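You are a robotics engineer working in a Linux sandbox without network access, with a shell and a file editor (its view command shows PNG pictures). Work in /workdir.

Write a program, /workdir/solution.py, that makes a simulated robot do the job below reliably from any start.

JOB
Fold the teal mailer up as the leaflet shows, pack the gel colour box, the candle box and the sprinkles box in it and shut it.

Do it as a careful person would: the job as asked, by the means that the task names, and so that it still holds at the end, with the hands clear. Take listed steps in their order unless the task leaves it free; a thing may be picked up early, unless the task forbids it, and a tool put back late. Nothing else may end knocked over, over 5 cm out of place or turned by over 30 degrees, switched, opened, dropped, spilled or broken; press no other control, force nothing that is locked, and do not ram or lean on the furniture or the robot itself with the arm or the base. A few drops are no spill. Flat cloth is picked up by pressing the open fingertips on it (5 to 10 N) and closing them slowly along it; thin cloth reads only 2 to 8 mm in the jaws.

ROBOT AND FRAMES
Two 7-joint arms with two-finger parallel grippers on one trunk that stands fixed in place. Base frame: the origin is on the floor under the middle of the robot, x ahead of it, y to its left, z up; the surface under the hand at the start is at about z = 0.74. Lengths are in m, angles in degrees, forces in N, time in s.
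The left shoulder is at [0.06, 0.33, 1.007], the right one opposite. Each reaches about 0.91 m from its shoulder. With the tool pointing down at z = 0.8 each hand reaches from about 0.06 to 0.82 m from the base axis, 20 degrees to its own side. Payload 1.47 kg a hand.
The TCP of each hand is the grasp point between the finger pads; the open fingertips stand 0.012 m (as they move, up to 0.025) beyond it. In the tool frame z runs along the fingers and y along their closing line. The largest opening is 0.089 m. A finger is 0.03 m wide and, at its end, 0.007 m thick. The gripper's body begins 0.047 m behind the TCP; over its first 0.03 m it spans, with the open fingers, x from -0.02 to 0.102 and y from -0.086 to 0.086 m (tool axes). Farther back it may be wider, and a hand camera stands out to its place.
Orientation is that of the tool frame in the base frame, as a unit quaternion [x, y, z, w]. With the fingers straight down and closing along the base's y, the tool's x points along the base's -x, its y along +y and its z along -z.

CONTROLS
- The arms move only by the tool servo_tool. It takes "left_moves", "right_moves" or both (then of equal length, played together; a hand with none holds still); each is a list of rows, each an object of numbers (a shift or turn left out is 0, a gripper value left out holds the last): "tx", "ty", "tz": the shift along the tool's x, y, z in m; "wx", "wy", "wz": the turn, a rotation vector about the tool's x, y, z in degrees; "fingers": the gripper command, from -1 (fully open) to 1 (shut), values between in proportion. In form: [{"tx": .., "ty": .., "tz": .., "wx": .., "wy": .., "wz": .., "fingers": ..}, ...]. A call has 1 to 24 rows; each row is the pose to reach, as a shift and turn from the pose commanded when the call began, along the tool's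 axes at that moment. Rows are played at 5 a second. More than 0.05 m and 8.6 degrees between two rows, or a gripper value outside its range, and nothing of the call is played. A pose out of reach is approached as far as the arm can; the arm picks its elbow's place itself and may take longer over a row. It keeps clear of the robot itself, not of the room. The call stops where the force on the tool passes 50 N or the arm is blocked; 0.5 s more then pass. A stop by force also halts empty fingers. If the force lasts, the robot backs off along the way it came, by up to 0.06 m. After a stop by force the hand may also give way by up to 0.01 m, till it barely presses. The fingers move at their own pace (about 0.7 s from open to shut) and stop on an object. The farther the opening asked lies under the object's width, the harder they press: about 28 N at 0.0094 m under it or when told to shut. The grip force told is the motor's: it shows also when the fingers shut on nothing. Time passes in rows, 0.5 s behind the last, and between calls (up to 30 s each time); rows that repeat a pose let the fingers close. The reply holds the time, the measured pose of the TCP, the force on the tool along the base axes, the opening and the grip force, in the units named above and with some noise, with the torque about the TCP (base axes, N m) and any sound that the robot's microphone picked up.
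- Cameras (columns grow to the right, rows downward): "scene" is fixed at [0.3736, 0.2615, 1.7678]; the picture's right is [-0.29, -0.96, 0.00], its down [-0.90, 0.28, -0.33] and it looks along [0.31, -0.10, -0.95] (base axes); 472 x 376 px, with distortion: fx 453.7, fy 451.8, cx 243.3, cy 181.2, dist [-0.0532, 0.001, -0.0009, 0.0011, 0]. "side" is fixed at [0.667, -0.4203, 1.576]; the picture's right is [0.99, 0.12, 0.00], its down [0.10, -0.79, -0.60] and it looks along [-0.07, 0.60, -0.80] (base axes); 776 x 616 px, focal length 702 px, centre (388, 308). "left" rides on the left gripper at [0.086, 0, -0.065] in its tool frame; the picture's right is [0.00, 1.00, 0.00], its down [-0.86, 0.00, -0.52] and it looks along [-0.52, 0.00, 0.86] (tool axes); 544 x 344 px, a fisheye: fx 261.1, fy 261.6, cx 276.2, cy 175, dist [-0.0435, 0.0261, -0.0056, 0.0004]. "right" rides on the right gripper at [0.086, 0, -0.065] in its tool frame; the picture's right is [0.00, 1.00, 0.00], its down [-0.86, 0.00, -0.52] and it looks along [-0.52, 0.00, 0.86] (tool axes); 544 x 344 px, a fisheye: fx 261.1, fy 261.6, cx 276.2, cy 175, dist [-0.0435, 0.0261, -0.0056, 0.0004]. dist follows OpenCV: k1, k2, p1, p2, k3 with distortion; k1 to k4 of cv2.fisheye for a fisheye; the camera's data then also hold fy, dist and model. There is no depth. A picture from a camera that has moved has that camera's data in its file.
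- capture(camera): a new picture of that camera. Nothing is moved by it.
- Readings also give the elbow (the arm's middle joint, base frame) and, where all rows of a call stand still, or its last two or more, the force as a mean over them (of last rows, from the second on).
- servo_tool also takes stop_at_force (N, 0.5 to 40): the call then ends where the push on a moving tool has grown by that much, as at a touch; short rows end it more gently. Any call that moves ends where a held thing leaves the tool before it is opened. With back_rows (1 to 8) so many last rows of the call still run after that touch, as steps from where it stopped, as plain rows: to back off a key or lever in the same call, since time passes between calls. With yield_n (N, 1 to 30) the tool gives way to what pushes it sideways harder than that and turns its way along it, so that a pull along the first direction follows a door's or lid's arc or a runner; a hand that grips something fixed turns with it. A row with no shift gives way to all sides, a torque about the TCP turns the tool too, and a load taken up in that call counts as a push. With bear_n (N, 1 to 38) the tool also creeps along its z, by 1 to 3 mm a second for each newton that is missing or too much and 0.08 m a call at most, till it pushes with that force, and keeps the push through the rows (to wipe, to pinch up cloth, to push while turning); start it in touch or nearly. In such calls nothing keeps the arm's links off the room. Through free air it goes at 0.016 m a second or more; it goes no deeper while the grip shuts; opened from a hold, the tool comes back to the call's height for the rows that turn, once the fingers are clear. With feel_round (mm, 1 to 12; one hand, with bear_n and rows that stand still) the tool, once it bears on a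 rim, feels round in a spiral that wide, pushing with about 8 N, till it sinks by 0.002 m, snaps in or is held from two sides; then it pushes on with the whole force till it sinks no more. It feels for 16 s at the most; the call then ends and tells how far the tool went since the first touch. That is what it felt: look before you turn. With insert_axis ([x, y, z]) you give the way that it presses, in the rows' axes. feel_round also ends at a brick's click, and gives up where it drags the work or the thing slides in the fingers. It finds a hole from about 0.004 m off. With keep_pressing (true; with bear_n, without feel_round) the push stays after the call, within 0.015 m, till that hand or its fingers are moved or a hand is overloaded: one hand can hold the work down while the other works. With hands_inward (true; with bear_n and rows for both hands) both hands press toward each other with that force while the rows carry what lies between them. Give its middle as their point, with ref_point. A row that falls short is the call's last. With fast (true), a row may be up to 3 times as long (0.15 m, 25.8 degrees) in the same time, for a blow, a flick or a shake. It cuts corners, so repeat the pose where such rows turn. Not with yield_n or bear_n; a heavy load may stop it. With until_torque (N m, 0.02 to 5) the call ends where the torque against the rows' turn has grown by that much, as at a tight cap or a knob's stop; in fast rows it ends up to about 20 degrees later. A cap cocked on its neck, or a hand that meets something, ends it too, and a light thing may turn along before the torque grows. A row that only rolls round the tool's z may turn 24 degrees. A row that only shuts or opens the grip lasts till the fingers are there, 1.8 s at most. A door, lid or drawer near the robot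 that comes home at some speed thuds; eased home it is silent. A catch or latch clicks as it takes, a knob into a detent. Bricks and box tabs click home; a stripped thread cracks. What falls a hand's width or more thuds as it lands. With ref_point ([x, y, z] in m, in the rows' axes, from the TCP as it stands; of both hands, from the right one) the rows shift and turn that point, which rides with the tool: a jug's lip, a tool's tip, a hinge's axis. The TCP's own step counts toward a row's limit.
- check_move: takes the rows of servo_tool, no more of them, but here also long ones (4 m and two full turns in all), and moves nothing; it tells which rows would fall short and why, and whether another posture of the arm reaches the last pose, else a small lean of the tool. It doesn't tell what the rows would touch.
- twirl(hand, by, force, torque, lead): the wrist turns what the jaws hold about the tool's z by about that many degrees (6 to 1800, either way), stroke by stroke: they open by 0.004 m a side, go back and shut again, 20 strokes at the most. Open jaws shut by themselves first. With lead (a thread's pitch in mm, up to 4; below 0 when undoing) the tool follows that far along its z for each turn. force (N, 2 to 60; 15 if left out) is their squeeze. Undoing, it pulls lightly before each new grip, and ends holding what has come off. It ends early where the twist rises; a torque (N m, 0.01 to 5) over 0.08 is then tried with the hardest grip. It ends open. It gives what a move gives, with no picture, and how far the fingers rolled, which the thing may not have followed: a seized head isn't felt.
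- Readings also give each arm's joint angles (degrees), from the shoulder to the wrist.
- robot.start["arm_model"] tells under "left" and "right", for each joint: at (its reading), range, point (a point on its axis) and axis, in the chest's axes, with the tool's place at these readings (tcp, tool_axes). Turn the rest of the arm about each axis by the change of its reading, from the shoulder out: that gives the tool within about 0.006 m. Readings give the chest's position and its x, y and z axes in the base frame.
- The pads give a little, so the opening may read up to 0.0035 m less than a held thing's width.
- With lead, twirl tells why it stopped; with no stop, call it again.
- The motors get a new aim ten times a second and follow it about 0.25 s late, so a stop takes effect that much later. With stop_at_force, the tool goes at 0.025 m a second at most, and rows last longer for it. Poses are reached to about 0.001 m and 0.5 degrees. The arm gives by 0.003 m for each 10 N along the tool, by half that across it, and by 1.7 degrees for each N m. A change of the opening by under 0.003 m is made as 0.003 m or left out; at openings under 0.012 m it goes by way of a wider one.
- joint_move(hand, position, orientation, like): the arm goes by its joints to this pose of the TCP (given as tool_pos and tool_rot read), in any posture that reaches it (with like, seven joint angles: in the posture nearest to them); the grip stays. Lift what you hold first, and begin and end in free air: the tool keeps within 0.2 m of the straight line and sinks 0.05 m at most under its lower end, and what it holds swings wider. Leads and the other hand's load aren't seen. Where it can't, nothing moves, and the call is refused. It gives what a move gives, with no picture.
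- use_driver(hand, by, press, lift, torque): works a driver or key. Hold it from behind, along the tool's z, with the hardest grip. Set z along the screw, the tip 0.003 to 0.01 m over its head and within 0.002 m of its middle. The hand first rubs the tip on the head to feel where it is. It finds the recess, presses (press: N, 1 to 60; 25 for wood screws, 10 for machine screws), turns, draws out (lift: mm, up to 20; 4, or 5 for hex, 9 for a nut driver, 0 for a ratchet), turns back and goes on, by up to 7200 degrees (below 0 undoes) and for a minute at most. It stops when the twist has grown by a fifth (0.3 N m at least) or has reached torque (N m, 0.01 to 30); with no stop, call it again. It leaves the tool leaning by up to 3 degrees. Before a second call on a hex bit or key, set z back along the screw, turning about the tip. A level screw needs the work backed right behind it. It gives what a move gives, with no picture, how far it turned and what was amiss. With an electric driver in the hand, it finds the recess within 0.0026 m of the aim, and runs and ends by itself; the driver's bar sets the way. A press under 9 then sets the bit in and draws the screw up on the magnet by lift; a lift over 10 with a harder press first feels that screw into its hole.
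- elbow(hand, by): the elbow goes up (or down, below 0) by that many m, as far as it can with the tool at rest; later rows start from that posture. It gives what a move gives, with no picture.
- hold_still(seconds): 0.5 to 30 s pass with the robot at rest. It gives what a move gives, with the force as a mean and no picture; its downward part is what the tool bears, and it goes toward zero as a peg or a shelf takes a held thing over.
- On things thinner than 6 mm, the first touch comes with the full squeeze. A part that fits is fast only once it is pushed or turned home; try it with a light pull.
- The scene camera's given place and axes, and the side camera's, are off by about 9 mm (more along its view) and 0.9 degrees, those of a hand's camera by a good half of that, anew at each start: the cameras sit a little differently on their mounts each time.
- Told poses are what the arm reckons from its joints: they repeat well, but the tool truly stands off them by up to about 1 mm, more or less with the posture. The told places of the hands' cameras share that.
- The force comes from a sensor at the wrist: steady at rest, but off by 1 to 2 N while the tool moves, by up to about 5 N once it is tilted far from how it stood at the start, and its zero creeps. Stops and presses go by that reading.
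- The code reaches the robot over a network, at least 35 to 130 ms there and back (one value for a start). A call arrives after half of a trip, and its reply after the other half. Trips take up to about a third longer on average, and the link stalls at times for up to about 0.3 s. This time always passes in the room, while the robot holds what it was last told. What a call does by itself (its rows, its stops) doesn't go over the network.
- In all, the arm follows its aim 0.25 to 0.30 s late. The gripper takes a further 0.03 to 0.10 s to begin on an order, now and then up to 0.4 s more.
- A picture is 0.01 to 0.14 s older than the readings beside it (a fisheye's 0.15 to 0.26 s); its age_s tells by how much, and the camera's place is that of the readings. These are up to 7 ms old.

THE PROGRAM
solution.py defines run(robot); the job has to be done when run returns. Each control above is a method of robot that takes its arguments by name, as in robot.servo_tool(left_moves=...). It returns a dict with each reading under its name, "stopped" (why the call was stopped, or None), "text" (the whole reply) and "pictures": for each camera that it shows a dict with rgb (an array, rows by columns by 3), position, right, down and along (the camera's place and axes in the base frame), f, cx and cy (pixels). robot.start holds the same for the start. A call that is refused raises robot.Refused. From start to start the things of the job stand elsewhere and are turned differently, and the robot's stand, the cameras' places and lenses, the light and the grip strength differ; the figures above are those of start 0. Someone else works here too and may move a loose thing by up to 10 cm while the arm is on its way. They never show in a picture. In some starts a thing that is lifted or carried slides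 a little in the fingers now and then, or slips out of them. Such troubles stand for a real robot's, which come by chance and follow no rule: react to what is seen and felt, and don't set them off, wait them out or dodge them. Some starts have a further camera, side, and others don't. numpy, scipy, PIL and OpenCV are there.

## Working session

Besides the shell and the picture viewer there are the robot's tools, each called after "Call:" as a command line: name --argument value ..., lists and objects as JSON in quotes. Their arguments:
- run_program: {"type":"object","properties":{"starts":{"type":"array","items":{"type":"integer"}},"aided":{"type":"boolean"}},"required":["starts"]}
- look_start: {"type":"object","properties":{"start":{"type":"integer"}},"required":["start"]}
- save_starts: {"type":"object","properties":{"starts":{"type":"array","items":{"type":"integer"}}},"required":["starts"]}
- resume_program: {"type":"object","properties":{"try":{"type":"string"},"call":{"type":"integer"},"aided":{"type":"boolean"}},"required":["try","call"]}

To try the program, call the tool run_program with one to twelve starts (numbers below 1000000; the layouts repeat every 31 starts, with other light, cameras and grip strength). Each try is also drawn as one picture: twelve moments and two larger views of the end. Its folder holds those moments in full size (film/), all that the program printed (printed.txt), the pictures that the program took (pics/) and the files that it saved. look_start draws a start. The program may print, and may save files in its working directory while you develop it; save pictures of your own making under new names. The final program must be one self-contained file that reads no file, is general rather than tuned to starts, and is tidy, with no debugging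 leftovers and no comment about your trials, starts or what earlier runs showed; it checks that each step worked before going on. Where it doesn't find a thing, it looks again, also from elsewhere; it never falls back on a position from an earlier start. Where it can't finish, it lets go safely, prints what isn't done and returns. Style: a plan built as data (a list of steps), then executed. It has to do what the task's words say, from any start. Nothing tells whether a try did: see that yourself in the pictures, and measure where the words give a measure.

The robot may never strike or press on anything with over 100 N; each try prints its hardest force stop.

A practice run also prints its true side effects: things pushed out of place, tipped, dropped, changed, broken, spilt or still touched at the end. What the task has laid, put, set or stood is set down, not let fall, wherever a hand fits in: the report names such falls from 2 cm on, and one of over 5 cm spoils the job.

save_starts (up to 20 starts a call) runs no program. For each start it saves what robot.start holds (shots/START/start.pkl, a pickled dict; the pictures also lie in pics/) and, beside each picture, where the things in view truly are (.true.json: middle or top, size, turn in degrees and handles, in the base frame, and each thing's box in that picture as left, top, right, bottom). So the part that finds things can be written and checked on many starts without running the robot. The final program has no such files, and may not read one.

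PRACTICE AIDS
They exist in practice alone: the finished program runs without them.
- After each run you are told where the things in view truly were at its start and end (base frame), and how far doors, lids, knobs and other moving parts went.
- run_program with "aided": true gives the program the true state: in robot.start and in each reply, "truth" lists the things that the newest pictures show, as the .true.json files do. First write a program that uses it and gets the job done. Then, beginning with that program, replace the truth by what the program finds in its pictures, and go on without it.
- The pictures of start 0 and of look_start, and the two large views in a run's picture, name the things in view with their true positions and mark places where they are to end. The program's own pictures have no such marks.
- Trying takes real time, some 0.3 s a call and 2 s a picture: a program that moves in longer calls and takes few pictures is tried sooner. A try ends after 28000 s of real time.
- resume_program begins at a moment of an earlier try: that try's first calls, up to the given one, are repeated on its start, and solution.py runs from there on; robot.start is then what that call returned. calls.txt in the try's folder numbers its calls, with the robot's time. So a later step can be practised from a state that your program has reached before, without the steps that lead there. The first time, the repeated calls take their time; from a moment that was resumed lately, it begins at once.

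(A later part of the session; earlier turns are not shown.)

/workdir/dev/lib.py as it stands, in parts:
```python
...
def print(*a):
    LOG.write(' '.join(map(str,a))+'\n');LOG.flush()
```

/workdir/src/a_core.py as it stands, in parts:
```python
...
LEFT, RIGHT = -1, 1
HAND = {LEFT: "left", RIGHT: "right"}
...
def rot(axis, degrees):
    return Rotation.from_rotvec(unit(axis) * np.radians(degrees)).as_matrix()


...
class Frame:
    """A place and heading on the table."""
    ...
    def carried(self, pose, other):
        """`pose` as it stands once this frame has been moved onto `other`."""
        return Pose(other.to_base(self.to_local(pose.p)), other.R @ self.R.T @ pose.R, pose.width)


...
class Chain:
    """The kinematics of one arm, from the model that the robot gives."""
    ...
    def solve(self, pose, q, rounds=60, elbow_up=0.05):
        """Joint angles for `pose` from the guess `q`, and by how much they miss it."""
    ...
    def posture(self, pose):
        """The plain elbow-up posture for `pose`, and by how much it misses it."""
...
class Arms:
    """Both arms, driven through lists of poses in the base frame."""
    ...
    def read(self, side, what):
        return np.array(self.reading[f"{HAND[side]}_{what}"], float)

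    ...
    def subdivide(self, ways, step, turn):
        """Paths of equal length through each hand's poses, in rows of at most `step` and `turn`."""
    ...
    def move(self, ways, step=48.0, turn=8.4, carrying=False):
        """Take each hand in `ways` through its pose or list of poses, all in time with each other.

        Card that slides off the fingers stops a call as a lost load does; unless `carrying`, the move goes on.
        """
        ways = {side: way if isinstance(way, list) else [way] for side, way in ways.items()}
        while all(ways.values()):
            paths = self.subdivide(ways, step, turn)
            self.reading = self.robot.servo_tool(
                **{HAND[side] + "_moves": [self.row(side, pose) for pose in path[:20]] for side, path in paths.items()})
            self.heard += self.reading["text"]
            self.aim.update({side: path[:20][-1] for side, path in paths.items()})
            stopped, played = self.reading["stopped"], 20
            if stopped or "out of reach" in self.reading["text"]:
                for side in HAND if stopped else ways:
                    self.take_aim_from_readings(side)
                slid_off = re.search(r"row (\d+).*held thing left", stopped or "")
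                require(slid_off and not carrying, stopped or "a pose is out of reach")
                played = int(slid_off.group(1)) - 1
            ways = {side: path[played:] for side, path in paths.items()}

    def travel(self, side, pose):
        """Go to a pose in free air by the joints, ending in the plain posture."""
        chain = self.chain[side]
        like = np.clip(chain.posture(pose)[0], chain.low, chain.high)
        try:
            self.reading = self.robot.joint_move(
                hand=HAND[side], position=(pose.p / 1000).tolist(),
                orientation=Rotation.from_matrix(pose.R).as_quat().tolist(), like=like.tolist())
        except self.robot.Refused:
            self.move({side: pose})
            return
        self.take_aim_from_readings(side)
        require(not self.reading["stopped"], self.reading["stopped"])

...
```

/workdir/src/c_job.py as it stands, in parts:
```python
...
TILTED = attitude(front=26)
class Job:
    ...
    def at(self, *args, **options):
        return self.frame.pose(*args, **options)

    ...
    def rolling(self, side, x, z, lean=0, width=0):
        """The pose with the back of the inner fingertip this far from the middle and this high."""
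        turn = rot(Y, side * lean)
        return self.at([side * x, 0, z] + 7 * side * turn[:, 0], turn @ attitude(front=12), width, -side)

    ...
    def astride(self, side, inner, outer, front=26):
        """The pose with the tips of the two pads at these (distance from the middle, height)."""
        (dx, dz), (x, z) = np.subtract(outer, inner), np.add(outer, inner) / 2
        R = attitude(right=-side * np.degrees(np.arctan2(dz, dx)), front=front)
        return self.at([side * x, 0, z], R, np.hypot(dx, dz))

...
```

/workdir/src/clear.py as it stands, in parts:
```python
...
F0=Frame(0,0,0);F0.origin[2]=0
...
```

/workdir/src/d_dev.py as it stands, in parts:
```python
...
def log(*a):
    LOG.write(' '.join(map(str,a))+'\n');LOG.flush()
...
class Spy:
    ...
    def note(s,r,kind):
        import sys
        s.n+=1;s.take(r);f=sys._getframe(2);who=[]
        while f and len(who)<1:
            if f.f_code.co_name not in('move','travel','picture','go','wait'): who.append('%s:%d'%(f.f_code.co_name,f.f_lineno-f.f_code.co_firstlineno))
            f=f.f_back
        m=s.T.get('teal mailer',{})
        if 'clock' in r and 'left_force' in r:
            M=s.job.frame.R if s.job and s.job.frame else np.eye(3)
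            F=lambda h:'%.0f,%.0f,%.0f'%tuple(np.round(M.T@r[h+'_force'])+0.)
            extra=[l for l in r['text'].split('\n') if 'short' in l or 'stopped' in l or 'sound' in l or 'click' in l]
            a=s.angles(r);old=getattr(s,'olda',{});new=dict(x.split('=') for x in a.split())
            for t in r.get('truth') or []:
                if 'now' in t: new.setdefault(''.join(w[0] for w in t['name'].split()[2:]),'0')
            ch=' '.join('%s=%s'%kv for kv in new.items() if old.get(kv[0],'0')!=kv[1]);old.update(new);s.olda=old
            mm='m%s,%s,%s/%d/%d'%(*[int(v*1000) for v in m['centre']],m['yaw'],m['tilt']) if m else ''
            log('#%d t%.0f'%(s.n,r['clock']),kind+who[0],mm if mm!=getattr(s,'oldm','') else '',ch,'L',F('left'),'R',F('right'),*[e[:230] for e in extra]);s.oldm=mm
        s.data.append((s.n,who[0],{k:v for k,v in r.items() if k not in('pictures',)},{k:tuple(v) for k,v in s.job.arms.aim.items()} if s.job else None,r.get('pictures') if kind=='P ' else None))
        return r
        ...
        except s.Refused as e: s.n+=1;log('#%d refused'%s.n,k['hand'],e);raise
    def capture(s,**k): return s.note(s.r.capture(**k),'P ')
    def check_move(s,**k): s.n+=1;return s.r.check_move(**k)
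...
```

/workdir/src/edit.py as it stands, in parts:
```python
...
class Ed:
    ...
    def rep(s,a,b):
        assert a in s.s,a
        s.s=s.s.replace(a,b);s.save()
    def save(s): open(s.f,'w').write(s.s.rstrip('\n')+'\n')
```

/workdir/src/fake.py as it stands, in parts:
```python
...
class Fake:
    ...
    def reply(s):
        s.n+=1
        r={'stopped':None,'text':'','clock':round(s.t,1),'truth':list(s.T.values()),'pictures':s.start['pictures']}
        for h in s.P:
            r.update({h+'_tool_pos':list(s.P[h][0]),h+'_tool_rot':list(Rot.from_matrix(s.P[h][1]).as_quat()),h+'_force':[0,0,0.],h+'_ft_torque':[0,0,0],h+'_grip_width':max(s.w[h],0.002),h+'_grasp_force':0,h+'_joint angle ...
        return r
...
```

```bash
cd /workdir/src; cat fake.py clear.py edit.py; ./jl 039_start14 left 90 130; ./lg 039_start14 95 130
```

```text
"""Kinematic stand-in for the robot: catches errors, reach and joint limits."""
import traceback,sys,pickle,json,glob,os
import numpy as np
from scipy.spatial.transform import Rotation as Rot
import builtins
exec(open('/workdir/dev/kin.py').read())
CLEAR=os.environ.get('CLEAR');C={};exec(open('/workdir/src/clear.py').read(),C)
class Fake:
    class Refused(Exception): pass
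    def __init__(s,start,G):
        s.G=G;s.start=pickle.load(open(f'/workdir/shots/{start}/start.pkl','rb'))
        T={}
        for f in glob.glob(f'/workdir/shots/{start}/pics/*.true.json'):
            for t in json.load(open(f))['things']: T[t['name']]=t
        s.T=T;s.start['truth']=list(T.values());s.fake=True
        H=('left','right')
        s.arm={h:Arm(s.start,h) for h in H};s.q={h:s.arm[h].q0.copy() for h in H}
        s.P={h:s.arm[h].fk(s.q[h])[:2] for h in H};s.w={h:0.089 for h in H};s.t=0;s.n=0;s.trace=[];s.hits={}
    def reply(s):
        s.n+=1
        r={'stopped':None,'text':'','clock':round(s.t,1),'truth':list(s.T.values()),'pictures':s.start['pictures']}
        for h in s.P:
            r.update({h+'_tool_pos':list(s.P[h][0]),h+'_tool_rot':list(Rot.from_matrix(s.P[h][1]).as_quat()),h+'_force':[0,0,0.],h+'_ft_torque':[0,0,0],h+'_grip_width':max(s.w[h],0.002),h+'_grasp_force':0,h+'_joint angles':[float(v) for v in s.q[h].round()]})
        return r
    def servo_tool(s,left_moves=None,right_moves=None,**k):
        mv={h:m for h,m in (('left',left_moves),('right',right_moves)) if m}
        P0=dict(s.P);bad={}
        for i in range(len(next(iter(mv.values())))):
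            for h,m in mv.items():
                r=m[i];p0,R0=P0[h]
                p=p0+R0@[r.get(a,0) for a in ('tx','ty','tz')];R=R0@Rot.from_rotvec([r.get(a,0) for a in ('wx','wy','wz')],degrees=True).as_matrix()
                s.P[h]=(p,R);s.q[h][3]=max(s.q[h][3],40);s.q[h],miss=s.arm[h].solve(p,R,s.q[h],n=15)
                if 'fingers' in r: s.w[h]=(1-r['fingers'])*0.0445
                if miss>0.002 or (s.q[h]<s.arm[h].lo).any() or (s.q[h]>s.arm[h].hi).any(): bad[h]=(i,round(miss,3),s.q[h].round())
            s.check(mv);s.t+=0.2;s.trace.append((s.n+1,dict(s.P),{h:q.copy() for h,q in s.q.items()},dict(s.w)))
        s.ext={h:(np.minimum(s.ext[h][0],q),np.maximum(s.ext[h][1],q)) for h,q in s.q.items()} if hasattr(s,"ext") else {h:(q,q) for h,q in s.q.items()}
        if bad:
            s.nbad=getattr(s,'nbad',0)+1
            if s.nbad<5: builtins.print(' call',s.n+1,traceback.extract_stack()[3].name,*[(h[0],round(b[1]*1000),list(map(int,b[2]))) for h,b in bad.items()])
        s.t+=0.7;return s.reply()
    def check(s,mv):
        if not CLEAR: return
        f=sys._getframe(2)
        while f.f_code.co_name in('move','go','servo_tool','<lambda>'): f=f.f_back
        job=f.f_locals['self'];who='%s:%d'%(f.f_code.co_name,f.f_lineno-f.f_code.co_firstlineno)
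        L={h:job.frame.carried(C['Pose'](p*1000,R,s.w[h]*1000),C['F0']) for h,(p,R) in s.P.items()}
        for h in mv:
            for k,v in C['clearance'](L[h],job.angles,L['left' if h=='right' else 'right'],limit=6).items():
                if k[0] in('tip','finger') and not k[1].startswith('other'): k=('F',k[1])
                d=s.hits.setdefault((s.n+1,who,h[0]),{});d[k]=min(d.get(k,99),v)
    def joint_move(s,hand,position,orientation,like=None):
        p=np.array(position);R=Rot.from_quat(orientation).as_matrix()
        q,miss=s.arm[hand].solve(p,R,like if like is not None else s.q[hand])
        if miss>0.002: builtins.print('call',s.n+1,'JUMP MISS',hand,miss)
        s.t+=1+np.abs(q-s.q[hand]).max()/55;s.q[hand]=q;s.P[hand]=(p,R);return s.reply()
    def capture(s,camera): return s.reply()
    def hold_still(s,seconds): s.t+=seconds;return s.reply()
if __name__=='__main__':
    os.makedirs('/tmp/fk',exist_ok=True);os.chdir('/tmp/fk')
    for st in sys.argv[1:]:
        G={};exec(compile(open('/workdir/solution.py').read(),'/workdir/solution.py','exec'),G)
        f=Fake(int(st),G);G['GOAL']=eval(os.environ.get('GOAL','None'));G['Job'].bear_down=lambda j,side,touch,force:j.go(side,touch,step=7);G['run'](f);print(st,'time',round(f.t),'calls',f.n,*[(h[0],list(map(int,a)),list(map(int,b))) for h,(a,b) in f.ext.items()])
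        for k,d in f.hits.items():
            if k[0]>=int(CLEAR): print(*k,' '.join('%s/%s=%.0f'%(*a,v) for a,v in d.items()))
"""Offline clearance check of the gripper against the mailer's panels (design tool)."""
exec(open('/workdir/src/a_core.py').read());exec(open('/workdir/src/b_1model.py').read())
np.set_printoptions(precision=1,suppress=True,linewidth=200)
F0=Frame(0,0,0);F0.origin[2]=0
at=F0.pose
def _box(x,y,z,h=5):
    g=[np.linspace(a,b,max(2,int(abs(b-a)/h)+1)) for a,b in (x,y,z)]
    P=np.stack(np.meshgrid(*g),-1).reshape(-1,3)
    on=np.zeros(len(P),bool)
    for i,(a,b) in enumerate((x,y,z)): on|=(P[:,i]==a)|(P[:,i]==b)
    return P[on]
def gripper(w):
    t=tip_reach(w);T=tip_reach(0);h=w/2;G={}
    both=lambda P:np.r_[P,P*[1,-1,1]]
    G['tip']=both(_box((-16,16),(h,h+7),(t-12,t),2))
    G['finger']=both(np.r_[_box((-16,16),(h,h+7),(t-45,t-12),3),_box((-8,8),(h,h+14),(t-62,t-12),3)])
    k=55+(88-55)*w/89
    G['knuckle']=both(np.concatenate([_box((-14,14),(y-8,y),(z-4,z+4),4) for y,z in zip(np.linspace(h+22,k,7),np.linspace(t-45,T-70,7))]+[_box((-14,14),(20,k),(T-90,T-67))]))
    G['body']=_box((-22,35),(-52,52),(T-154,T-77))
    G['backbox']=_box((-58,-22),(-25,25),(T-154,T-112))
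    G['camera']=np.r_[_box((77,117),(-22,22),(T-130,T-95)),np.concatenate([_box((x-6,x+6),(-12,12),(T-d-5,T-d+5)) for x,d in zip(np.linspace(40,90,6),np.linspace(154,128,6))])]
    a=np.linspace(0,2*np.pi,40);G['wrist']=np.concatenate([np.c_[42*np.cos(a),42*np.sin(a),0*a+T-d] for d in range(154,330,8)])
    return G
def points(pose): return {k:P@pose.R.T+pose.p for k,P in gripper(pose.width).items()}
def poly_dist(P,O):
    A=O;B=np.roll(O,-1,0);D=B-A
    t=np.clip(((P[:,None]-A)*D).sum(-1)/(D*D).sum(-1),0,1);d=np.linalg.norm(P[:,None]-A-t[...,None]*D,axis=-1).min(1)
    cr=((A[:,1]>P[:,1:2])!=(B[:,1]>P[:,1:2]))&(P[:,:1]<A[:,0]+(P[:,1:2]-A[:,1])*D[:,0]/np.where(D[:,1]==0,1e-9,D[:,1]))
    return np.where(cr.sum(1)%2==1,0,d)
def nm(n): return n if isinstance(n,str) else n[0]+''.join({-1:'-',1:'+'}[v] for v in n[1:])
def clearance(pose,angles,other=None,limit=14):
    out={};G=points(pose);pl=folded(angles)
    for part,P in G.items():
        if P[:,2].min()<limit: out[part,'table']=P[:,2].min()
        for name,(R,t) in pl.items():
            Q=(P-t)@R;near=np.abs(Q[:,2]-1.5)<limit+2
            if near.any():
                d=np.hypot(poly_dist(Q[near,:2],PANELS[name].outline),Q[near,2]-1.5).min()-1.5
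                if d<limit: out[part,nm(name)]=d
    if other is not None:
        from scipy.spatial import cKDTree
        for p2,Q in points(other).items():
            tr=cKDTree(Q)
            for part,P in G.items():
                d=tr.query(P,distance_upper_bound=40)[0].min()
                if d<35: out[part,'other.'+p2]=d
    return out
def show(label,pose,angles,other=None,limit=14):
    print(label,' '.join('%s/%s=%.0f'%(*k,v) for k,v in sorted(clearance(pose,angles,other,limit).items(),key=lambda kv:kv[1])))
def draw(poses,angles,file='/workdir/v/a.png',views=((-60,30),(0,90),(0,0),(90,0)),size=400,scale=0.75):
    ims=[];pl=folded(angles)
    for az,el in views:
        V=rot(X,-(90-el))@rot(Z,-az);im=np.full((size,size,3),255,np.uint8);items=[]
        px=lambda P:np.c_[size/2+scale*((P-[0,0,70])@V.T)[:,0],size/2-scale*((P-[0,0,70])@V.T)[:,1]]
        for name,(R,t) in pl.items():
            O=PANELS[name].outline;P=np.c_[O,0*O[:,0]+1.5]@R.T+t
            cv2.polylines(im,[np.int32(px(P)*16)],True,(110,110,0),1,cv2.LINE_AA,4)
        for pose,col in zip(poses,((0,0,200),(200,0,0),(0,150,0),(120,0,120))):
            for part,P in points(pose).items():
                for u,v in np.int32(px(P[::3])):
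                    if 0<=u<size and 0<=v<size: im[v,u]=col
        ims.append(im)
    cv2.imwrite(file,np.hstack(ims))
def touching(point,n,R,width=0.0):
    n=np.asarray(n,float)
    return at(np.asarray(point,float)+n*(1.5+15.5*abs(n@R[:,0])+(7+width/2)*abs(n@R[:,1])),R,width)
import pickle
_st=pickle.load(open('/workdir/shots/0/start.pkl','rb'));CH={s:Chain(_st,h) for s,h in HAND.items()}
def ik(side,pose,x,y,yaw=-90):
    return CH[side].posture(F0.carried(pose,Frame(x,y,yaw)))
def lean(toward,by,camera):
    c,s=cos_sin(toward);cc,cs=cos_sin(camera)
    return rot([-s,c,0],by)@attitude([cc,cs,0])
import re
class Ed:
    def __init__(s,f): s.f='/workdir/src/'+f;s.s=open(s.f).read()
    def sub(s,name,new,ind='    '):
        a=s.s.index('\n'+ind+'def %s('%name)+1;m=re.search(r'\n    def |\n\n\n\S' if ind else r'\n\n\n\S|\Z',s.s[a+5:]+'\n\n\nX');b=a+5+m.start()
        s.s=s.s[:a]+new.strip('\n')+('\n' if m.group().startswith('\n ') else '')+s.s[b:];s.save()
    def rep(s,a,b):
        assert a in s.s,a
        s.s=s.s.replace(a,b);s.save()
    def save(s): open(s.f,'w').write(s.s.rstrip('\n')+'\n')
90 pry_side:15 -2 13 14 140 2 25 102 | 176 320 1280
98 pull_walls_up:6 -6 -10 12 161 -24 4 33 | 60 318 1304
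99 pull_walls_up:10 -44 9 44 147 -108 6 107 | 145 362 1289
119 hold_right_wall:2 0 -17 -8 151 -2 37 42 | 25 337 1303
121 raise_side:7 6 8 -17 150 24 11 -32 | 153 336 1289
122 raise_side:7 -13 18 -13 137 66 57 -72 | 192 373 1269
123 raise_side:7 -2 0 -8 147 51 35 -48 | 113 339 1300
124 raise_side:7 1 -8 3 151 17 24 -8 | 71 326 1304
125 raise_side:7 -3 8 -11 143 71 54 -64 | 151 345 1290
126 raise_side:8 1 2 -6 152 97 40 -80 | 121 334 1297
128 roll_side:1 63 10 -39 146 111 -2 -83 | 131 265 1289
left hand out of reach, approached as far as the arm can: row 10 (row 10: the arm would meet the other arm; short by 0.003 m and 5.0 degrees)
#96 t226 pull_walls_up:4 lwt=4 L 0,-1,24 R -1,0,0
#97 t228 pull_walls_up:5 bw=88 fw=86 L -1,-1,24 R 0,0,4
#98 t231 pull_walls_up:6 L 0,0,0 R 0,0,4
#99 t234 pull_walls_up:10 lbe=90 lfe=90 L 0,1,1 R 0,0,4
width 2.7 25.2
#101 t236 pull_walls_up:13 m475,162,742/-87/0 bw=89 fw=87 L 0,0,1 R -1,-1,0
#102 t238 bear_down:3 m475,162,742/-88/0 lbe=89 lfe=89 L 0,0,18 R -1,0,0
#104 t240 raise_side:7 lbe=90 L 0,-1,18 R -1,-1,0
#105 t242 raise_side:7 m475,162,741/-88/0 lfe=90 rbe=88 rfe=88 riw=62 row=6 rwt=16 L -1,-1,17 R 6,0,0
#106 t244 raise_side:7 riw=60 row=36 L 0,0,16 R 5,0,2
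#107 t245 raise_side:7 m475,162,742/-88/0 riw=40 row=73 rwt=9 L 0,-1,16 R 1,-1,0
#108 t248 raise_side:7 m474,162,741/-88/0 rbe=90 rfe=90 riw=47 row=90 rwt=12 L 0,-1,16 R 2,0,1
#109 t250 raise_side:8 riw=64 rwt=17 L 0,0,15 R 2,0,1
#111 t253 roll_side:1 m475,162,741/-88/0 riw=129 rwt=39 L 0,0,16 R -1,-1,12
#112 t254 roll_side:6 riw=124 rwt=52 L 0,1,14 R 4,-5,17
#113 t256 roll_side:8 riw=120 rwt=60 L 0,1,14 R -1,1,20
note tab [101.8 2.9] [ 90.4 150.5 270. ] w 9.1 9
#114 t257 roll_side:8 riw=116 rwt=64 L -1,0,14 R -1,3,25
note tab [101.8 2.5] [ 90.2 154.5 270. ] w 9.1 9
#115 t258 roll_side:8 m474,162,741/-88/0 riw=100 rwt=80 L 0,1,14 R -4,5,28
note tab [101.9 0.7] [ 89.7 169.7 270. ] w 9.5 9
#116 t260 roll_side:8 rwt=81 L 0,1,13 R -3,6,33 heard: click, click
note tab [101.9 0.7] [ 89.7 170.3 270. ] w 9.5 9
#118 t261 hold_right_wall:1 riw=99 L 0,0,14 R -1,1,18
#119 t264 hold_right_wall:2 m474,162,742/-88/0 bw=90 fw=88 L 0,0,0 R 0,0,19
#121 t267 raise_side:7 L 0,0,0 R 0,0,19
#122 t269 raise_side:7 lbe=88 lfe=88 liw=59 low=8 lwt=15 L -4,0,1 R 0,0,18
#123 t271 raise_side:7 m474,162,741/-88/0 liw=52 low=39 lwt=14 L -4,0,3 R 0,1,19
#124 t272 raise_side:7 m474,162,742/-88/1 lbe=89 liw=36 low=73 lwt=10 L -1,0,0 R 0,0,19
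#125 t275 raise_side:7 m474,162,742/-88/0 lbe=90 lfe=90 liw=46 low=90 lwt=12 L -2,0,1 R 0,0,19
#126 t276 raise_side:8 m474,162,741/-88/0 liw=64 lwt=17 L -1,1,2 R 0,1,19
#128 t280 roll_side:1 m473,162,741/-87/0 liw=132 lwt=34 rwt=82 L 2,1,3 R -1,-1,18 left hand out of reach, approached as far as the arm can: row 10 (row 10: the arm would 
```

View /workdir/runs/039_start14/film.png

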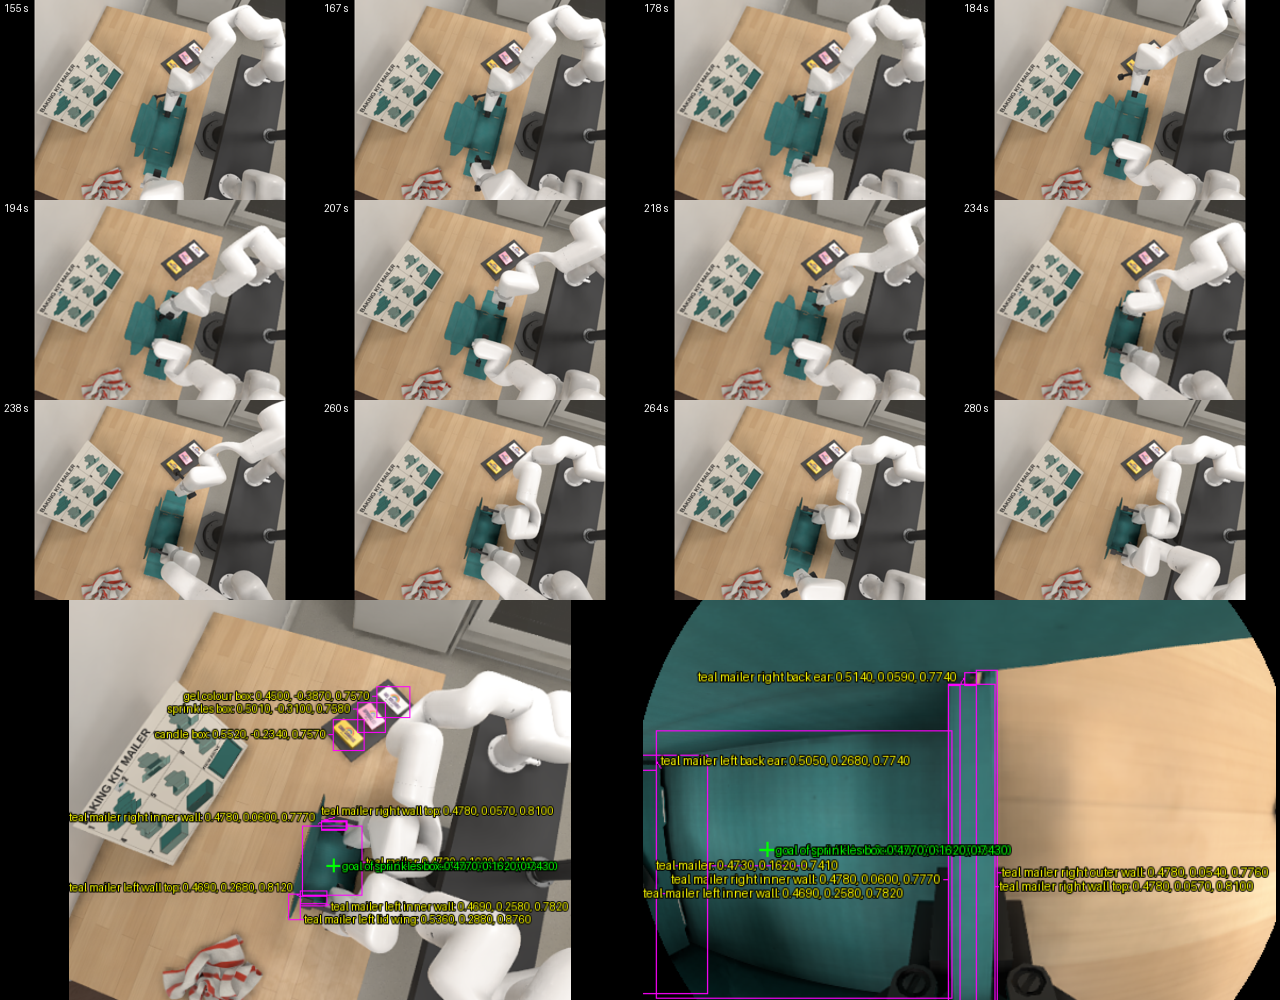

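```bash
cd /workdir/src; cat ../dev/kin.py; cat > /tmp/p.py <<'E'
exec(open('/workdir/src/clear.py').read())
D=pickle.load(open('/workdir/runs/039_start14/data.pkl','rb'))
st=pickle.load(open('/workdir/shots/14/start.pkl','rb'));CH={s:Chain(st,h) for s,h in HAND.items()}
def pts(c,q):
    R,t,P=np.eye(3),np.zeros(3),[]
    for a,p,d in zip(c.axes,c.points,q-c.q0):
        P.append(R@p+t);Q=rot(a,d);t,R=t+R@(p-Q@p),R@Q
    return np.array(P+[R@c.p0+t])
for d in D:
    if d[0] in (99,108,109,111,116,125,126,128):
        P={s:pts(CH[s],np.array(d[2][h+'_joint angles'])) for s,h in HAND.items()}
        L={s:np.concatenate([np.linspace(a,b,10) for a,b in zip(p[3:],p[4:])]) for s,p in P.items()}
        M=np.linalg.norm(L[-1][:,None]-L[1],axis=-1);print(d[0],M.min(),np.unravel_index(M.argmin(),M.shape),d[2]['right_joint angles'])
print(P)
E
python3 /tmp/p.py
```

```text
class Arm:
    """Kinematics of one arm, from the model that the robot gives."""
    def __init__(s,start,hand):
        m=start['arm_model'][hand];C=np.array(start['chest axes']).T;o=np.array(start['chest position'])
        s.q0=np.array(m['at']);s.lo,s.hi=np.array(m['range']).T
        s.pt=np.array(m['point'])@C.T+o;s.ax=np.array(m['axis'])@C.T;s.ax/=np.linalg.norm(s.ax,axis=1)[:,None]
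        s.tcp=C@m['tcp']+o;s.R0=Rot.from_quat(start[hand+'_tool_rot']).as_matrix()
    def fk(s,q):
        R=np.eye(3);t=np.zeros(3);pts=[];axs=[]
        for a,p,Q in zip(s.ax,s.pt,Rot.from_rotvec(s.ax*np.radians(q-s.q0)[:,None]).as_matrix()):
            pts.append(R@p+t);axs.append(R@a);t=t+R@(p-Q@p);R=R@Q
        return R@s.tcp+t,R@s.R0,np.array(pts),np.array(axs)
    def solve(s,p,R,q,swivel=None,n=60):
        q=np.array(q,float)
        for _ in range(n):
            p1,R1,pts,axs=s.fk(q)
            e=np.r_[p-p1,0.3*Rot.from_matrix(R@R1.T).as_rotvec()]
            J=np.r_[np.cross(axs,p1-pts).T,0.3*axs.T]
            miss=np.linalg.norm(e)
            if swivel is not None:
                J=np.r_[J,0.05*np.eye(7)[2:3]];e=np.r_[e,0.05*np.radians(swivel-q[2])]
            d=np.degrees(np.linalg.solve(J.T@J+1e-4*np.eye(7),J.T@e))
            if np.abs(d).max()<0.01: break
            q=q+d*min(1,15/np.abs(d).max())
        return q,miss
    def posture(s,p,R,swivel=0.0):
        w=p-R[:,2]*0.25-s.pt[0]
        q=np.array([np.degrees(np.arctan2(w[1],w[0]))*s.ax[0,2],10,0,110,0,60,0.])
        R1=s.fk(q)[1];q[6]=np.degrees(np.arctan2(R1[:,1]@R[:,0],R1[:,0]@R[:,0]))*np.sign(s.ax[6]@s.R0[:,2])
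        q,miss=s.solve(p,R,q,swivel)
        q[[0,2,4,6]]=(q[[0,2,4,6]]+180)%360-180
        return q,miss
99 211.579978272522 (np.int64(37), np.int64(39)) [53.8, 28.8, -12.6, 103.4, 8.5, 48.4, 124.8]
108 226.94465382558585 (np.int64(38), np.int64(39)) [-25.7, 48.1, 71.6, 127.3, 71.8, -8.5, -48.7]
109 207.01870127449993 (np.int64(38), np.int64(39)) [-21.7, 75.3, 82.2, 131.1, 47.0, -50.1, -39.9]
111 173.02012642666082 (np.int64(29), np.int64(9)) [15.8, 65.4, 66.2, 91.7, 88.2, -71.7, -75.6]
116 166.2856519462876 (np.int64(29), np.int64(13)) [15.7, 67.3, 65.1, 92.9, 85.9, -71.1, -73.1]
125 229.8862312284444 (np.int64(39), np.int64(37)) [15.4, 67.0, 65.2, 93.3, 86.2, -70.6, -73.6]
126 209.3455597493935 (np.int64(39), np.int64(37)) [15.5, 67.0, 65.1, 93.2, 86.2, -70.7, -73.7]
128 85.87220733273442 (np.int64(9), np.int64(9)) [15.4, 67.0, 65.1, 93.2, 86.3, -70.6, -73.7]
{-1: array([[  59.9,  330.1, 1007.1],
       [  59.9,  330.1, 1007.1],
       [  82.7,  285.7, 1295.8],
       [ 130.6,  265.4, 1288.9],
       [ 344.4,  203.3, 1017.4],
       [ 344.4,  203.3, 1017.4],
       [ 393.6,  273.2,  928.6],
       [ 460.4,  264.2,  794.8]]), 1: array([[  59.9, -329.9, 1007.1],
       [  59.9, -329.9, 1007.1],
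       [ 319.9, -258.3, 1121.6],
       [ 315.6, -210.1, 1101.2],
       [ 338.8,  122.1,  989.8],
       [ 338.8,  122.1,  989.8],
       [ 403.5,   52.4,  911.5],
       [ 468.9,   56.2,  776.8]])}
```

```bash
cd /workdir/src; cat > /tmp/p.py <<'E'
from edit import Ed
e=Ed('a_core.py')
e.rep('''            ways = {side: path[played:] for side, path in paths.items()}
''','''            ways = {side: path[played:] for side, path in paths.items()}
            for side in ways:
                self.keep_elbow_up(side)

    def keep_elbow_up(self, side):
        """Undo the sideways swing that the elbow gathers as the tool leans and turns."""
        if abs(self.read(side, "joint angles")[2]) > 25:
            try:
                self.reading = self.robot.elbow(hand=HAND[side], by=0.3)
            except self.robot.Refused:
                pass
''')
e=Ed('d_dev.py')
e.rep('''    def capture(s,**k)''','''    def elbow(s,**k):
        q=s.job.arms.reading[k['hand']+'_joint angles']
        try: r=s.note(s.r.elbow(**k),'E ');log('note elbow',k['hand'],*np.int32(q),'->',*np.int32(r[k['hand']+'_joint angles']),r['stopped'] or '');return r
        except s.Refused as e: s.n+=1;log('#%d refused'%s.n,k['hand'],e);raise
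    def capture(s,**k)''')
e.rep("'go','wait')","'go','wait','keep_elbow_up')")
e=Ed('fake.py')
e.rep('''    def capture(s,camera)''','''    def elbow(s,hand,by):
        for sw in np.linspace(s.q[hand][2],0,6): s.q[hand],miss=s.arm[hand].solve(*s.P[hand],s.q[hand],sw)
        s.t+=1.5;return s.reply()
    def capture(s,camera)''')
E
PYTHONPATH=. python3 /tmp/p.py; ./rs 039_start14 95 14 20
```

```text
(no output)
```

Call:
resume_program --try "039_start14" --call 95 --aided true

```text
start 14: the program ran to its end; ended at 285 s after 37 calls; force stops 0; side effects: prize box right side is still touched; prize box right roll is still touched; prize box right inner is still touched; prize box left side is still touched; prize box left inner is still touched; picture: runs/040_start14/film.png
truly, at the start (base frame, m): teal mailer middle [0.506, 0.13, 0.741], turned -87.0 degrees; gel colour box middle [0.45, -0.387, 0.757], turned 148.0 degrees; teal mailer inside top [0.51, 0.13, 0.743], turned -87.0 degrees; candle box middle [0.552, -0.234, 0.757], turned 149.0 degrees; sprinkles box middle [0.501, -0.31, 0.758], turned 142.0 degrees; black slate board middle [0.501, -0.31, 0.744], turned 146.0 degrees; teal mailer front wall middle [0.406, 0.124, 0.741], turned to 0.0 degrees (shut 90.0, open 0.0); teal mailer right front ear middle [0.415, -0.011, 0.741], turned to -0.0 degrees (shut 90.0, open 0.0); teal mailer right outer wall middle [0.515, -0.012, 0.741], turned to 0.0 degrees (shut 90.0, open 0.0); teal mailer back wall middle [0.607, 0.136, 0.741], turned to -0.0 degrees (shut 90.0, open 0.0); teal mailer left front ear middle [0.399, 0.259, 0.741], turned to -0.0 degrees (shut 90.0, open 0.0); teal mailer right wall top middle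 [0.517, -0.05, 0.741], turned to 0.0 degrees (shut 90.0, open 0.0); teal mailer left outer wall middle [0.498, 0.272, 0.741], turned to 0.0 degrees (shut 90.0, open 0.0); teal mailer right back ear middle [0.613, 0.001, 0.741], turned to 0.0 degrees (shut 90.0, open 0.0); teal mailer right inner wall middle [0.519, -0.086, 0.741], turned to 0.0 degrees (shut 90.0, open 0.0); teal mailer left wall top middle [0.495, 0.309, 0.741], turned to 0.0 degrees (shut 90.0, open 0.0)
truly, at the end (base frame, m): teal mailer middle [0.472, 0.163, 0.742], turned -88.0 degrees; gel colour box middle [0.45, -0.387, 0.757], turned 148.0 degrees; teal mailer inside top [0.476, 0.163, 0.744], turned -88.0 degrees; candle box middle [0.552, -0.234, 0.757], turned 149.0 degrees; sprinkles box middle [0.501, -0.31, 0.758], turned 142.0 degrees; teal mailer right outer wall middle [0.477, 0.055, 0.776], turned to 89.8 degrees (shut 90.0, open 0.0); teal mailer right inner wall middle [0.476, 0.061, 0.777], turned to 96.8 degrees (shut 90.0, open 0.0); teal mailer left inner wall middle [0.468, 0.26, 0.783], turned to 128.2 degrees (shut 90.0, open 0.0); teal mailer left outer wall middle [0.468, 0.271, 0.777], turned to 90.4 degrees (shut 90.0, open 0.0); teal mailer left wall top middle [0.468, 0.268, 0.813], turned to 41.3 degrees (shut 90.0, open 0.0); teal mailer right front ear middle [0.439, 0.056, 0.775], turned to 89.6 degrees (shut 90.0, open 0.0); teal mailer left front ear middle [0.43, 0.266, 0.777], turned to 90.1 degrees (shut 90.0, open 0.0); teal mailer right wall top middle [0.477, 0.058, 0.81], turned to 83.6 degrees (shut 90.0, open 0.0); teal mailer right back ear middle [0.513, 0.06, 0.774], turned to 89.6 degrees (shut 90.0, open 0.0); teal mailer left back ear middle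 [0.504, 0.269, 0.775], turned to 90.1 degrees (shut 90.0, open 0.0); teal mailer left lid wing middle [0.535, 0.288, 0.877], turned to 0.0 degrees (shut 90.0, open 0.0)
truly, parts that move: teal mailer front wall turns from 90 (shut) to 0 (open) degrees: 0 at the start, 0 to 87.5 on the way, 87.5 at the end; teal mailer right front ear turns from 90 (shut) to 0 (open) degrees: -0 at the start, -0.5 to 158.2 on the way, 89.6 at the end; teal mailer right outer wall turns from 90 (shut) to 0 (open) degrees: 0 at the start, 0 to 90.4 on the way, 89.8 at the end; teal mailer back wall turns from 90 (shut) to 0 (open) degrees: -0 at the start, -0 to 90 on the way, 90 at the end; teal mailer left front ear turns from 90 (shut) to 0 (open) degrees: -0 at the start, -0 to 155.5 on the way, 90.1 at the end; teal mailer right wall top turns from 90 (shut) to 0 (open) degrees: 0 at the start, 0 to 83.6 on the way, 83.6 at the end; teal mailer left outer wall turns from 90 (shut) to 0 (open) degrees: 0 at the start, 0 to 90.4 on the way, 90.4 at the end; teal mailer right back ear turns from 90 (shut) to 0 (open) degrees: 0 at the start, -0.1 to 158 on the way, 89.6 at the end
```

```bash
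cd /workdir/src; ./lg 040_start14 95 200; tail -3 ../runs/040_start14/log.txt
```

```text
#96 t226 pull_walls_up:4 m475,162,741/-88/0 bw=65 fw=70 lbe=88 lfe=88 lwt=4 rbe=90 rfe=90 rwt=4 L -1,-1,24 R -1,0,0
#97 t228 pull_walls_up:5 bw=89 fw=86 rbe=91 L -1,-1,24 R 0,0,4
#98 t232 pull_walls_up:6 rbe=92 riw=29 L 0,0,0 R 0,0,4
#99 t235 pull_walls_up:10 m475,163,741/-88/0 lbe=90 lfe=90 liw=19 L 0,0,1 R 0,0,4
#100 t236 E pull_walls_up:10 L 0,0,1 R -1,0,4
note elbow left -44 9 43 147 -109 6 107 -> -44 9 43 147 -109 6 107 
width 3.0 25.1
#102 t238 pull_walls_up:13 m476,162,741/-87/0 lfe=89 L 0,0,1 R 0,-1,0
#103 t239 bear_down:3 m476,162,742/-88/0 lfe=90 L 0,0,17 R 0,-1,0
#104 t240 E bear_down:3 m476,162,741/-88/0 L 0,0,17 R 0,-1,0
note elbow left -44 9 44 146 -112 6 111 -> -44 9 44 146 -113 6 111 
#106 t243 raise_side:7 m476,162,742/-88/0 L 0,0,16 R 0,-1,0
#107 t246 raise_side:7 m476,162,741/-88/0 rbe=90 rfe=89 riw=62 row=6 rwt=16 L 0,0,14 R 6,-1,0
#108 t247 E raise_side:7 m475,162,741/-88/0 L 0,-1,15 R 5,0,0
note elbow right -19 30 48 131 92 14 -67 -> -3 24 30 131 96 23 -66 
#109 t248 raise_side:7 m475,163,741/-88/0 riw=60 row=36 L 0,1,14 R 5,-2,2
#110 t250 raise_side:7 m475,163,742/-88/0 riw=39 row=73 rwt=9 L -1,-1,15 R 1,-1,0
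#111 t252 raise_side:7 m475,163,741/-88/0 rfe=90 riw=46 row=90 rwt=11 L -1,-1,14 R 3,-1,0
#112 t254 E raise_side:7 riw=47 L 0,0,14 R 2,1,1
note elbow right -7 29 48 124 94 11 -58 -> 12 22 25 125 98 22 -56 
#113 t256 raise_side:8 riw=64 rwt=16 L -1,0,14 R 2,0,2
#115 t258 roll_side:1 riw=128 rwt=40 L 0,0,13 R -2,-2,10
#116 t260 roll_side:6 riw=122 rwt=56 L 0,0,13 R 2,-3,10
#117 t262 roll_side:8 riw=120 rwt=60 L 0,0,13 R -1,1,18
note tab [101.6 2.9] [ 90.4 150.3 269.8] w 9.5 4
#118 t263 roll_side:8 riw=102 rwt=78 L -1,0,12 R -3,3,21
note tab [101.9 0.9] [ 89.7 168.1 270. ] w 9.5 4
#119 t265 roll_side:8 riw=100 rwt=80 L 0,1,12 R -4,3,26 heard: click, click
note tab [101.9 0.7] [ 89.7 170.2 270. ] w 9.5 4
#121 t266 hold_right_wall:1 m474,163,741/-88/0 rwt=81 L 0,2,8 R 0,2,14
#122 t269 hold_right_wall:2 m473,164,742/-87/0 bw=90 fw=87 riw=99 L 0,0,0 R -2,2,16
#124 t271 raise_side:7 m472,164,742/-87/0 L 0,0,0 R -2,-2,16
#125 t274 raise_side:7 m473,163,742/-88/0 fw=88 lbe=88 lfe=88 liw=55 low=9 lwt=14 L -4,-1,1 R 0,2,15
#126 t275 raise_side:7 m473,162,742/-88/0 liw=49 low=39 lwt=13 riw=98 rwt=82 L -4,-1,2 R 0,2,16
#127 t277 raise_side:7 m473,162,742/-87/0 liw=38 low=70 lwt=10 L -1,0,1 R 1,-5,18
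#128 t279 raise_side:7 m473,163,742/-87/0 lbe=90 lfe=90 liw=46 low=90 lwt=12 L -1,0,2 R 0,-4,20
#129 t281 raise_side:8 m472,163,742/-87/0 liw=64 lwt=16 L -1,0,2 R -1,3,13
#131 t285 roll_side:1 m472,163,742/-88/0 liw=129 lwt=41 riw=97 rwt=84 L 4,0,0 R -3,-2,4 left hand out of reach, approached as far as the arm can: row 10 (row 10: the arm 
== roll after call 130
#131 t285 roll_side:1 m472,163,742/-88/0 liw=129 lwt=41 riw=97 rwt=84 L 4,0,0 R -3,-2,4 left hand out of reach, approached as far as the arm can: row 10 (row 10: the arm would meet the other arm; short by 0.002 m and 4.0 degrees) stopped in row 10 (right hand): the arm was blocked (forearm on the other arm); the commanded pose is now the measured one
FAILED stopped in row 10 (right hand): the arm was blocked (forearm on the other arm); the commanded pose is now the measured one
```

```bash
cd /workdir/src; ./jl 040_start14 right 95 131;  ./jl 040_start14 left 118 131 | cut -c1-100; python3 - <<'E'
import pickle
D=pickle.load(open('/workdir/runs/040_start14/data.pkl','rb'))
for d in D:
    if d[0] in (108,): print(d[2]['text'][:400])
    if 115<=d[0]<=129 and 'right_joint angles' in d[2]: print(d[0],d[2]['right_joint angles'])
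E
```

```text
96 pull_walls_up:4 54 28 -14 101 8 52 125 | 178 -188 1240
left hand out of reach, approached as far as the arm can: row 1
102 pull_walls_up:13 49 5 -13 128 -5 41 82 | 119 -279 1293
left hand out of reach, approached as far as the arm can: row 1
106 raise_side:7 41 17 -12 137 -7 16 34 | 168 -249 1272
107 raise_side:7 -20 31 49 131 92 15 -68 | 241 -354 1242
108 raise_side:7 -4 24 31 132 96 24 -66 | 223 -313 1255
right hand out of reach, approached as far as the arm can: row 1
109 raise_side:7 18 15 19 133 46 12 -7 | 171 -273 1277
110 raise_side:7 45 16 -4 122 -1 28 40 | 154 -241 1275
111 raise_side:7 -8 29 48 125 94 12 -59 | 237 -315 1246
112 raise_side:7 12 22 25 125 99 22 -56 | 207 -274 1260
right hand out of reach, approached as far as the arm can: row 1
113 raise_side:8 28 23 15 121 146 13 -96 | 193 -242 1257
115 roll_side:1 55 44 1 86 145 -39 -101 | 196 -133 1184
left hand out of reach, approached as far as the arm can: row 10 (row 10: the arm would meet the other arm; short by 0.002 m and 4.0 degrees)
118 roll_side:8 -45 10 45 147 -114 7 112 | 147 364 1290
122 hold_right_wall:2 0 -17 -8 151 -2 37 42 | 26 337 1303
124 raise_side:7 6 8 -18 151 24 11 -32 | 149 337 1291
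125 raise_side:7 -12 17 -15 138 66 57 -72 | 190 371 1272
126 raise_side:7 0 0 -10 148 52 34 -49 | 110 339 1300
127 raise_side:7 1 -9 3 152 16 24 -7 | 68 327 1305
128 raise_side:7 -1 8 -13 144 72 54 -64 | 150 344 1289
129 raise_side:8 3 1 -8 153 98 40 -80 | 117 334 1299
131 roll_side:1 89 16 -66 149 104 6 -70 | 109 227 1282
left hand out of reach, approached as far as the arm can: row 10 (row 10: the arm would meet the oth
clock: 246.8
left_tool_pos: [0.4669, 0.2674, 0.791]
left_tool_rot: [0.968, 0.018, 0.252, -0.004]
left_force: [-0.6, 0.4, 15.2]
left_ft_torque: [0.04, -0.32, 0.01]
left_grip_width: 0.0027
left_grasp_force: 25.0
left_joint angles: [-45.0, 9.4, 44.8, 146.7, -113.7, 7.1, 111.9]
left_elbow: [0.146, 0.3641, 1.2899]
right_tool_pos: [0.4805, -0.0448, 0.7789]
right_tool_rot: [0.919, -0.019, 0.089, -0.385]

115 [54.9, 43.5, 1.4, 86.1, 144.7, -39.0, -100.9]
116 [55.2, 43.7, 1.0, 86.7, 144.1, -38.4, -100.1]
117 [55.6, 44.8, 0.7, 87.2, 143.3, -37.0, -98.6]
118 [55.1, 45.4, 1.2, 86.5, 143.4, -37.7, -98.8]
119 [55.0, 45.4, 1.4, 86.6, 143.4, -37.5, -98.7]
121 [54.5, 45.5, 1.9, 86.3, 143.4, -38.0, -99.3]
122 [54.5, 45.3, 2.0, 86.6, 143.3, -37.7, -99.4]
124 [54.4, 45.3, 2.1, 86.6, 143.3, -37.7, -99.5]
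125 [54.5, 45.3, 2.0, 86.6, 143.3, -37.9, -99.1]
126 [54.6, 45.3, 1.9, 86.7, 143.3, -38.0, -99.2]
127 [54.3, 45.4, 2.2, 86.5, 143.3, -38.0, -99.5]
128 [54.3, 45.4, 2.2, 86.5, 143.3, -37.9, -99.4]
129 [54.3, 45.3, 2.2, 86.5, 143.3, -37.8, -99.5]
```

```bash
cd /workdir/src; cat > /tmp/p.py <<'E'
from edit import Ed
e=Ed('a_core.py')
a=e.s.index("            for side in ways:\n                self.keep_elbow_up");b=e.s.index("\n    def travel")
e.s=e.s[:a]+e.s[b:];e.save()
E
PYTHONPATH=. python3 /tmp/p.py
cat >> clear.py <<'E'
def joints(c,q):
    R,t,P=np.eye(3),np.zeros(3),[]
    for a,p,d in zip(c.axes,c.points,q-c.q0):
        P.append(R@p+t);Q=rot(a,d);t,R=t+R@(p-Q@p),R@Q
    return np.array(P+[R@c.p0+t])
def follow(side,poses,x,y,yaw=-90):
    A=Arms.__new__(Arms);P=[F0.carried(p,Frame(x,y,yaw)) for p in poses];A.aim={side:P[0]}
    q,m=CH[side].posture(P[0]);Q=[q];M=m
    for p in A.subdivide({side:P[1:]},20,6)[side]:
        q,m=CH[side].solve(p,q,12,0);Q.append(q);M=max(M,m)
    return np.array(Q),M
E
cat > /tmp/p.py <<'E'
exec(open('/workdir/src/clear.py').read());exec(open('/workdir/src/c_job.py').read())
j=Job.__new__(Job);j.frame=F0
def path(side):
    P=[j.rolling(side,*p) for p in [(262,100),(262,10),(247,10),(240,20,5),(231,30,15),(215,32,30),(198,28,42),(184,26,45),(174,44,38),(161,62,25),(146,77,15),(122,89,8),(106,93,0,30),(96,95,0,74),(90,96,25,74),(80,98,47,74)]]
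    P+=[j.astride(side,(67,93),(118,40),19)]+[j.astride(side,*t) for t in (((65,87),(116,39)),((66,78),(114,38)),((68,58),(113,36)),((80,40),(112,32)),((97,28),(111,28)))]+[at([side*104.8,0,5],TILTED,8)]
    return P
for x,y,yaw in [(475,162,-90),(475,295,-90),(540,162,-90),(540,230,-90),(520,295,-90),(580,140,-90),(580,200,-90),(620,140,-90),(500,162,-110),(540,200,-110),(500,280,-110)]:
    o=''
    for side in (RIGHT,LEFT):
        Q,M=follow(side,path(side),x,y,yaw)
        o+=' | %s %.0f '%(HAND[side][0],M)+' '.join('J%d %d..%d'%(i+1,Q[:,i].min(),Q[:,i].max()) for i in (2,3,4,5,6))
    print(x,y,yaw,o)
E
python3 /tmp/p.py
```

```text
475 162 -90  | r 0 J3 -2..75 J4 91..143 J5 -18..97 J6 -64..38 J7 -73..54 | l 0 J3 -27..30 J4 135..151 J5 5..139 J6 -8..52 J7 -116..1
475 295 -90  | r 0 J3 -52..50 J4 89..131 J5 -16..56 J6 -28..49 J7 11..58 | l 0 J3 0..27 J4 118..150 J5 10..128 J6 -3..62 J7 -131..-21
540 162 -90  | r 0 J3 -50..65 J4 104..131 J5 -13..80 J6 -31..41 J7 -29..47 | l 0 J3 -15..36 J4 123..143 J5 -5..89 J6 -12..48 J7 -75..8
540 230 -90  | r 0 J3 -48..57 J4 91..126 J5 -13..55 J6 -26..46 J7 -3..50 | l 0 J3 0..31 J4 116..144 J5 0..78 J6 -14..55 J7 -73..-3
520 295 -90  | r 0 J3 -46..51 J4 79..123 J5 -14..46 J6 -23..52 J7 15..55 | l 0 J3 0..52 J4 110..144 J5 4..76 J6 -18..61 J7 -82..-15
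580 140 -90  | r 0 J3 -45..62 J4 100..124 J5 -10..62 J6 -24..42 J7 -22..42 | l 0 J3 -21..41 J4 117..137 J5 -7..84 J6 -6..44 J7 -71..12
580 200 -90  | r 0 J3 -44..55 J4 88..120 J5 -11..50 J6 -22..46 J7 -8..45 | l 0 J3 -8..35 J4 112..138 J5 -4..76 J6 -8..51 J7 -69..3
620 140 -90  | r 0 J3 -39..55 J4 90..115 J5 -9..47 J6 -17..45 J7 -19..39 | l 0 J3 -19..44 J4 109..129 J5 -6..74 J6 -2..44 J7 -64..11
500 162 -110  | r 0 J3 -62..11 J4 113..156 J5 -27..55 J6 -46..44 J7 36..81 | l 0 J3 0..40 J4 104..142 J5 4..68 J6 -11..64 J7 -78..-19
540 200 -110  | r 0 J3 -57..19 J4 100..145 J5 -22..48 J6 -38..48 J7 41..78 | l 0 J3 0..25 J4 89..137 J5 4..57 J6 -3..70 J7 -69..-24
500 280 -110  | r 0 J3 -40..10 J4 87..140 J5 -33..0 J6 -40..56 J7 81..109 | l 0 J3 0..27 J4 88..141 J5 9..72 J6 2..76 J7 -97..-38
```

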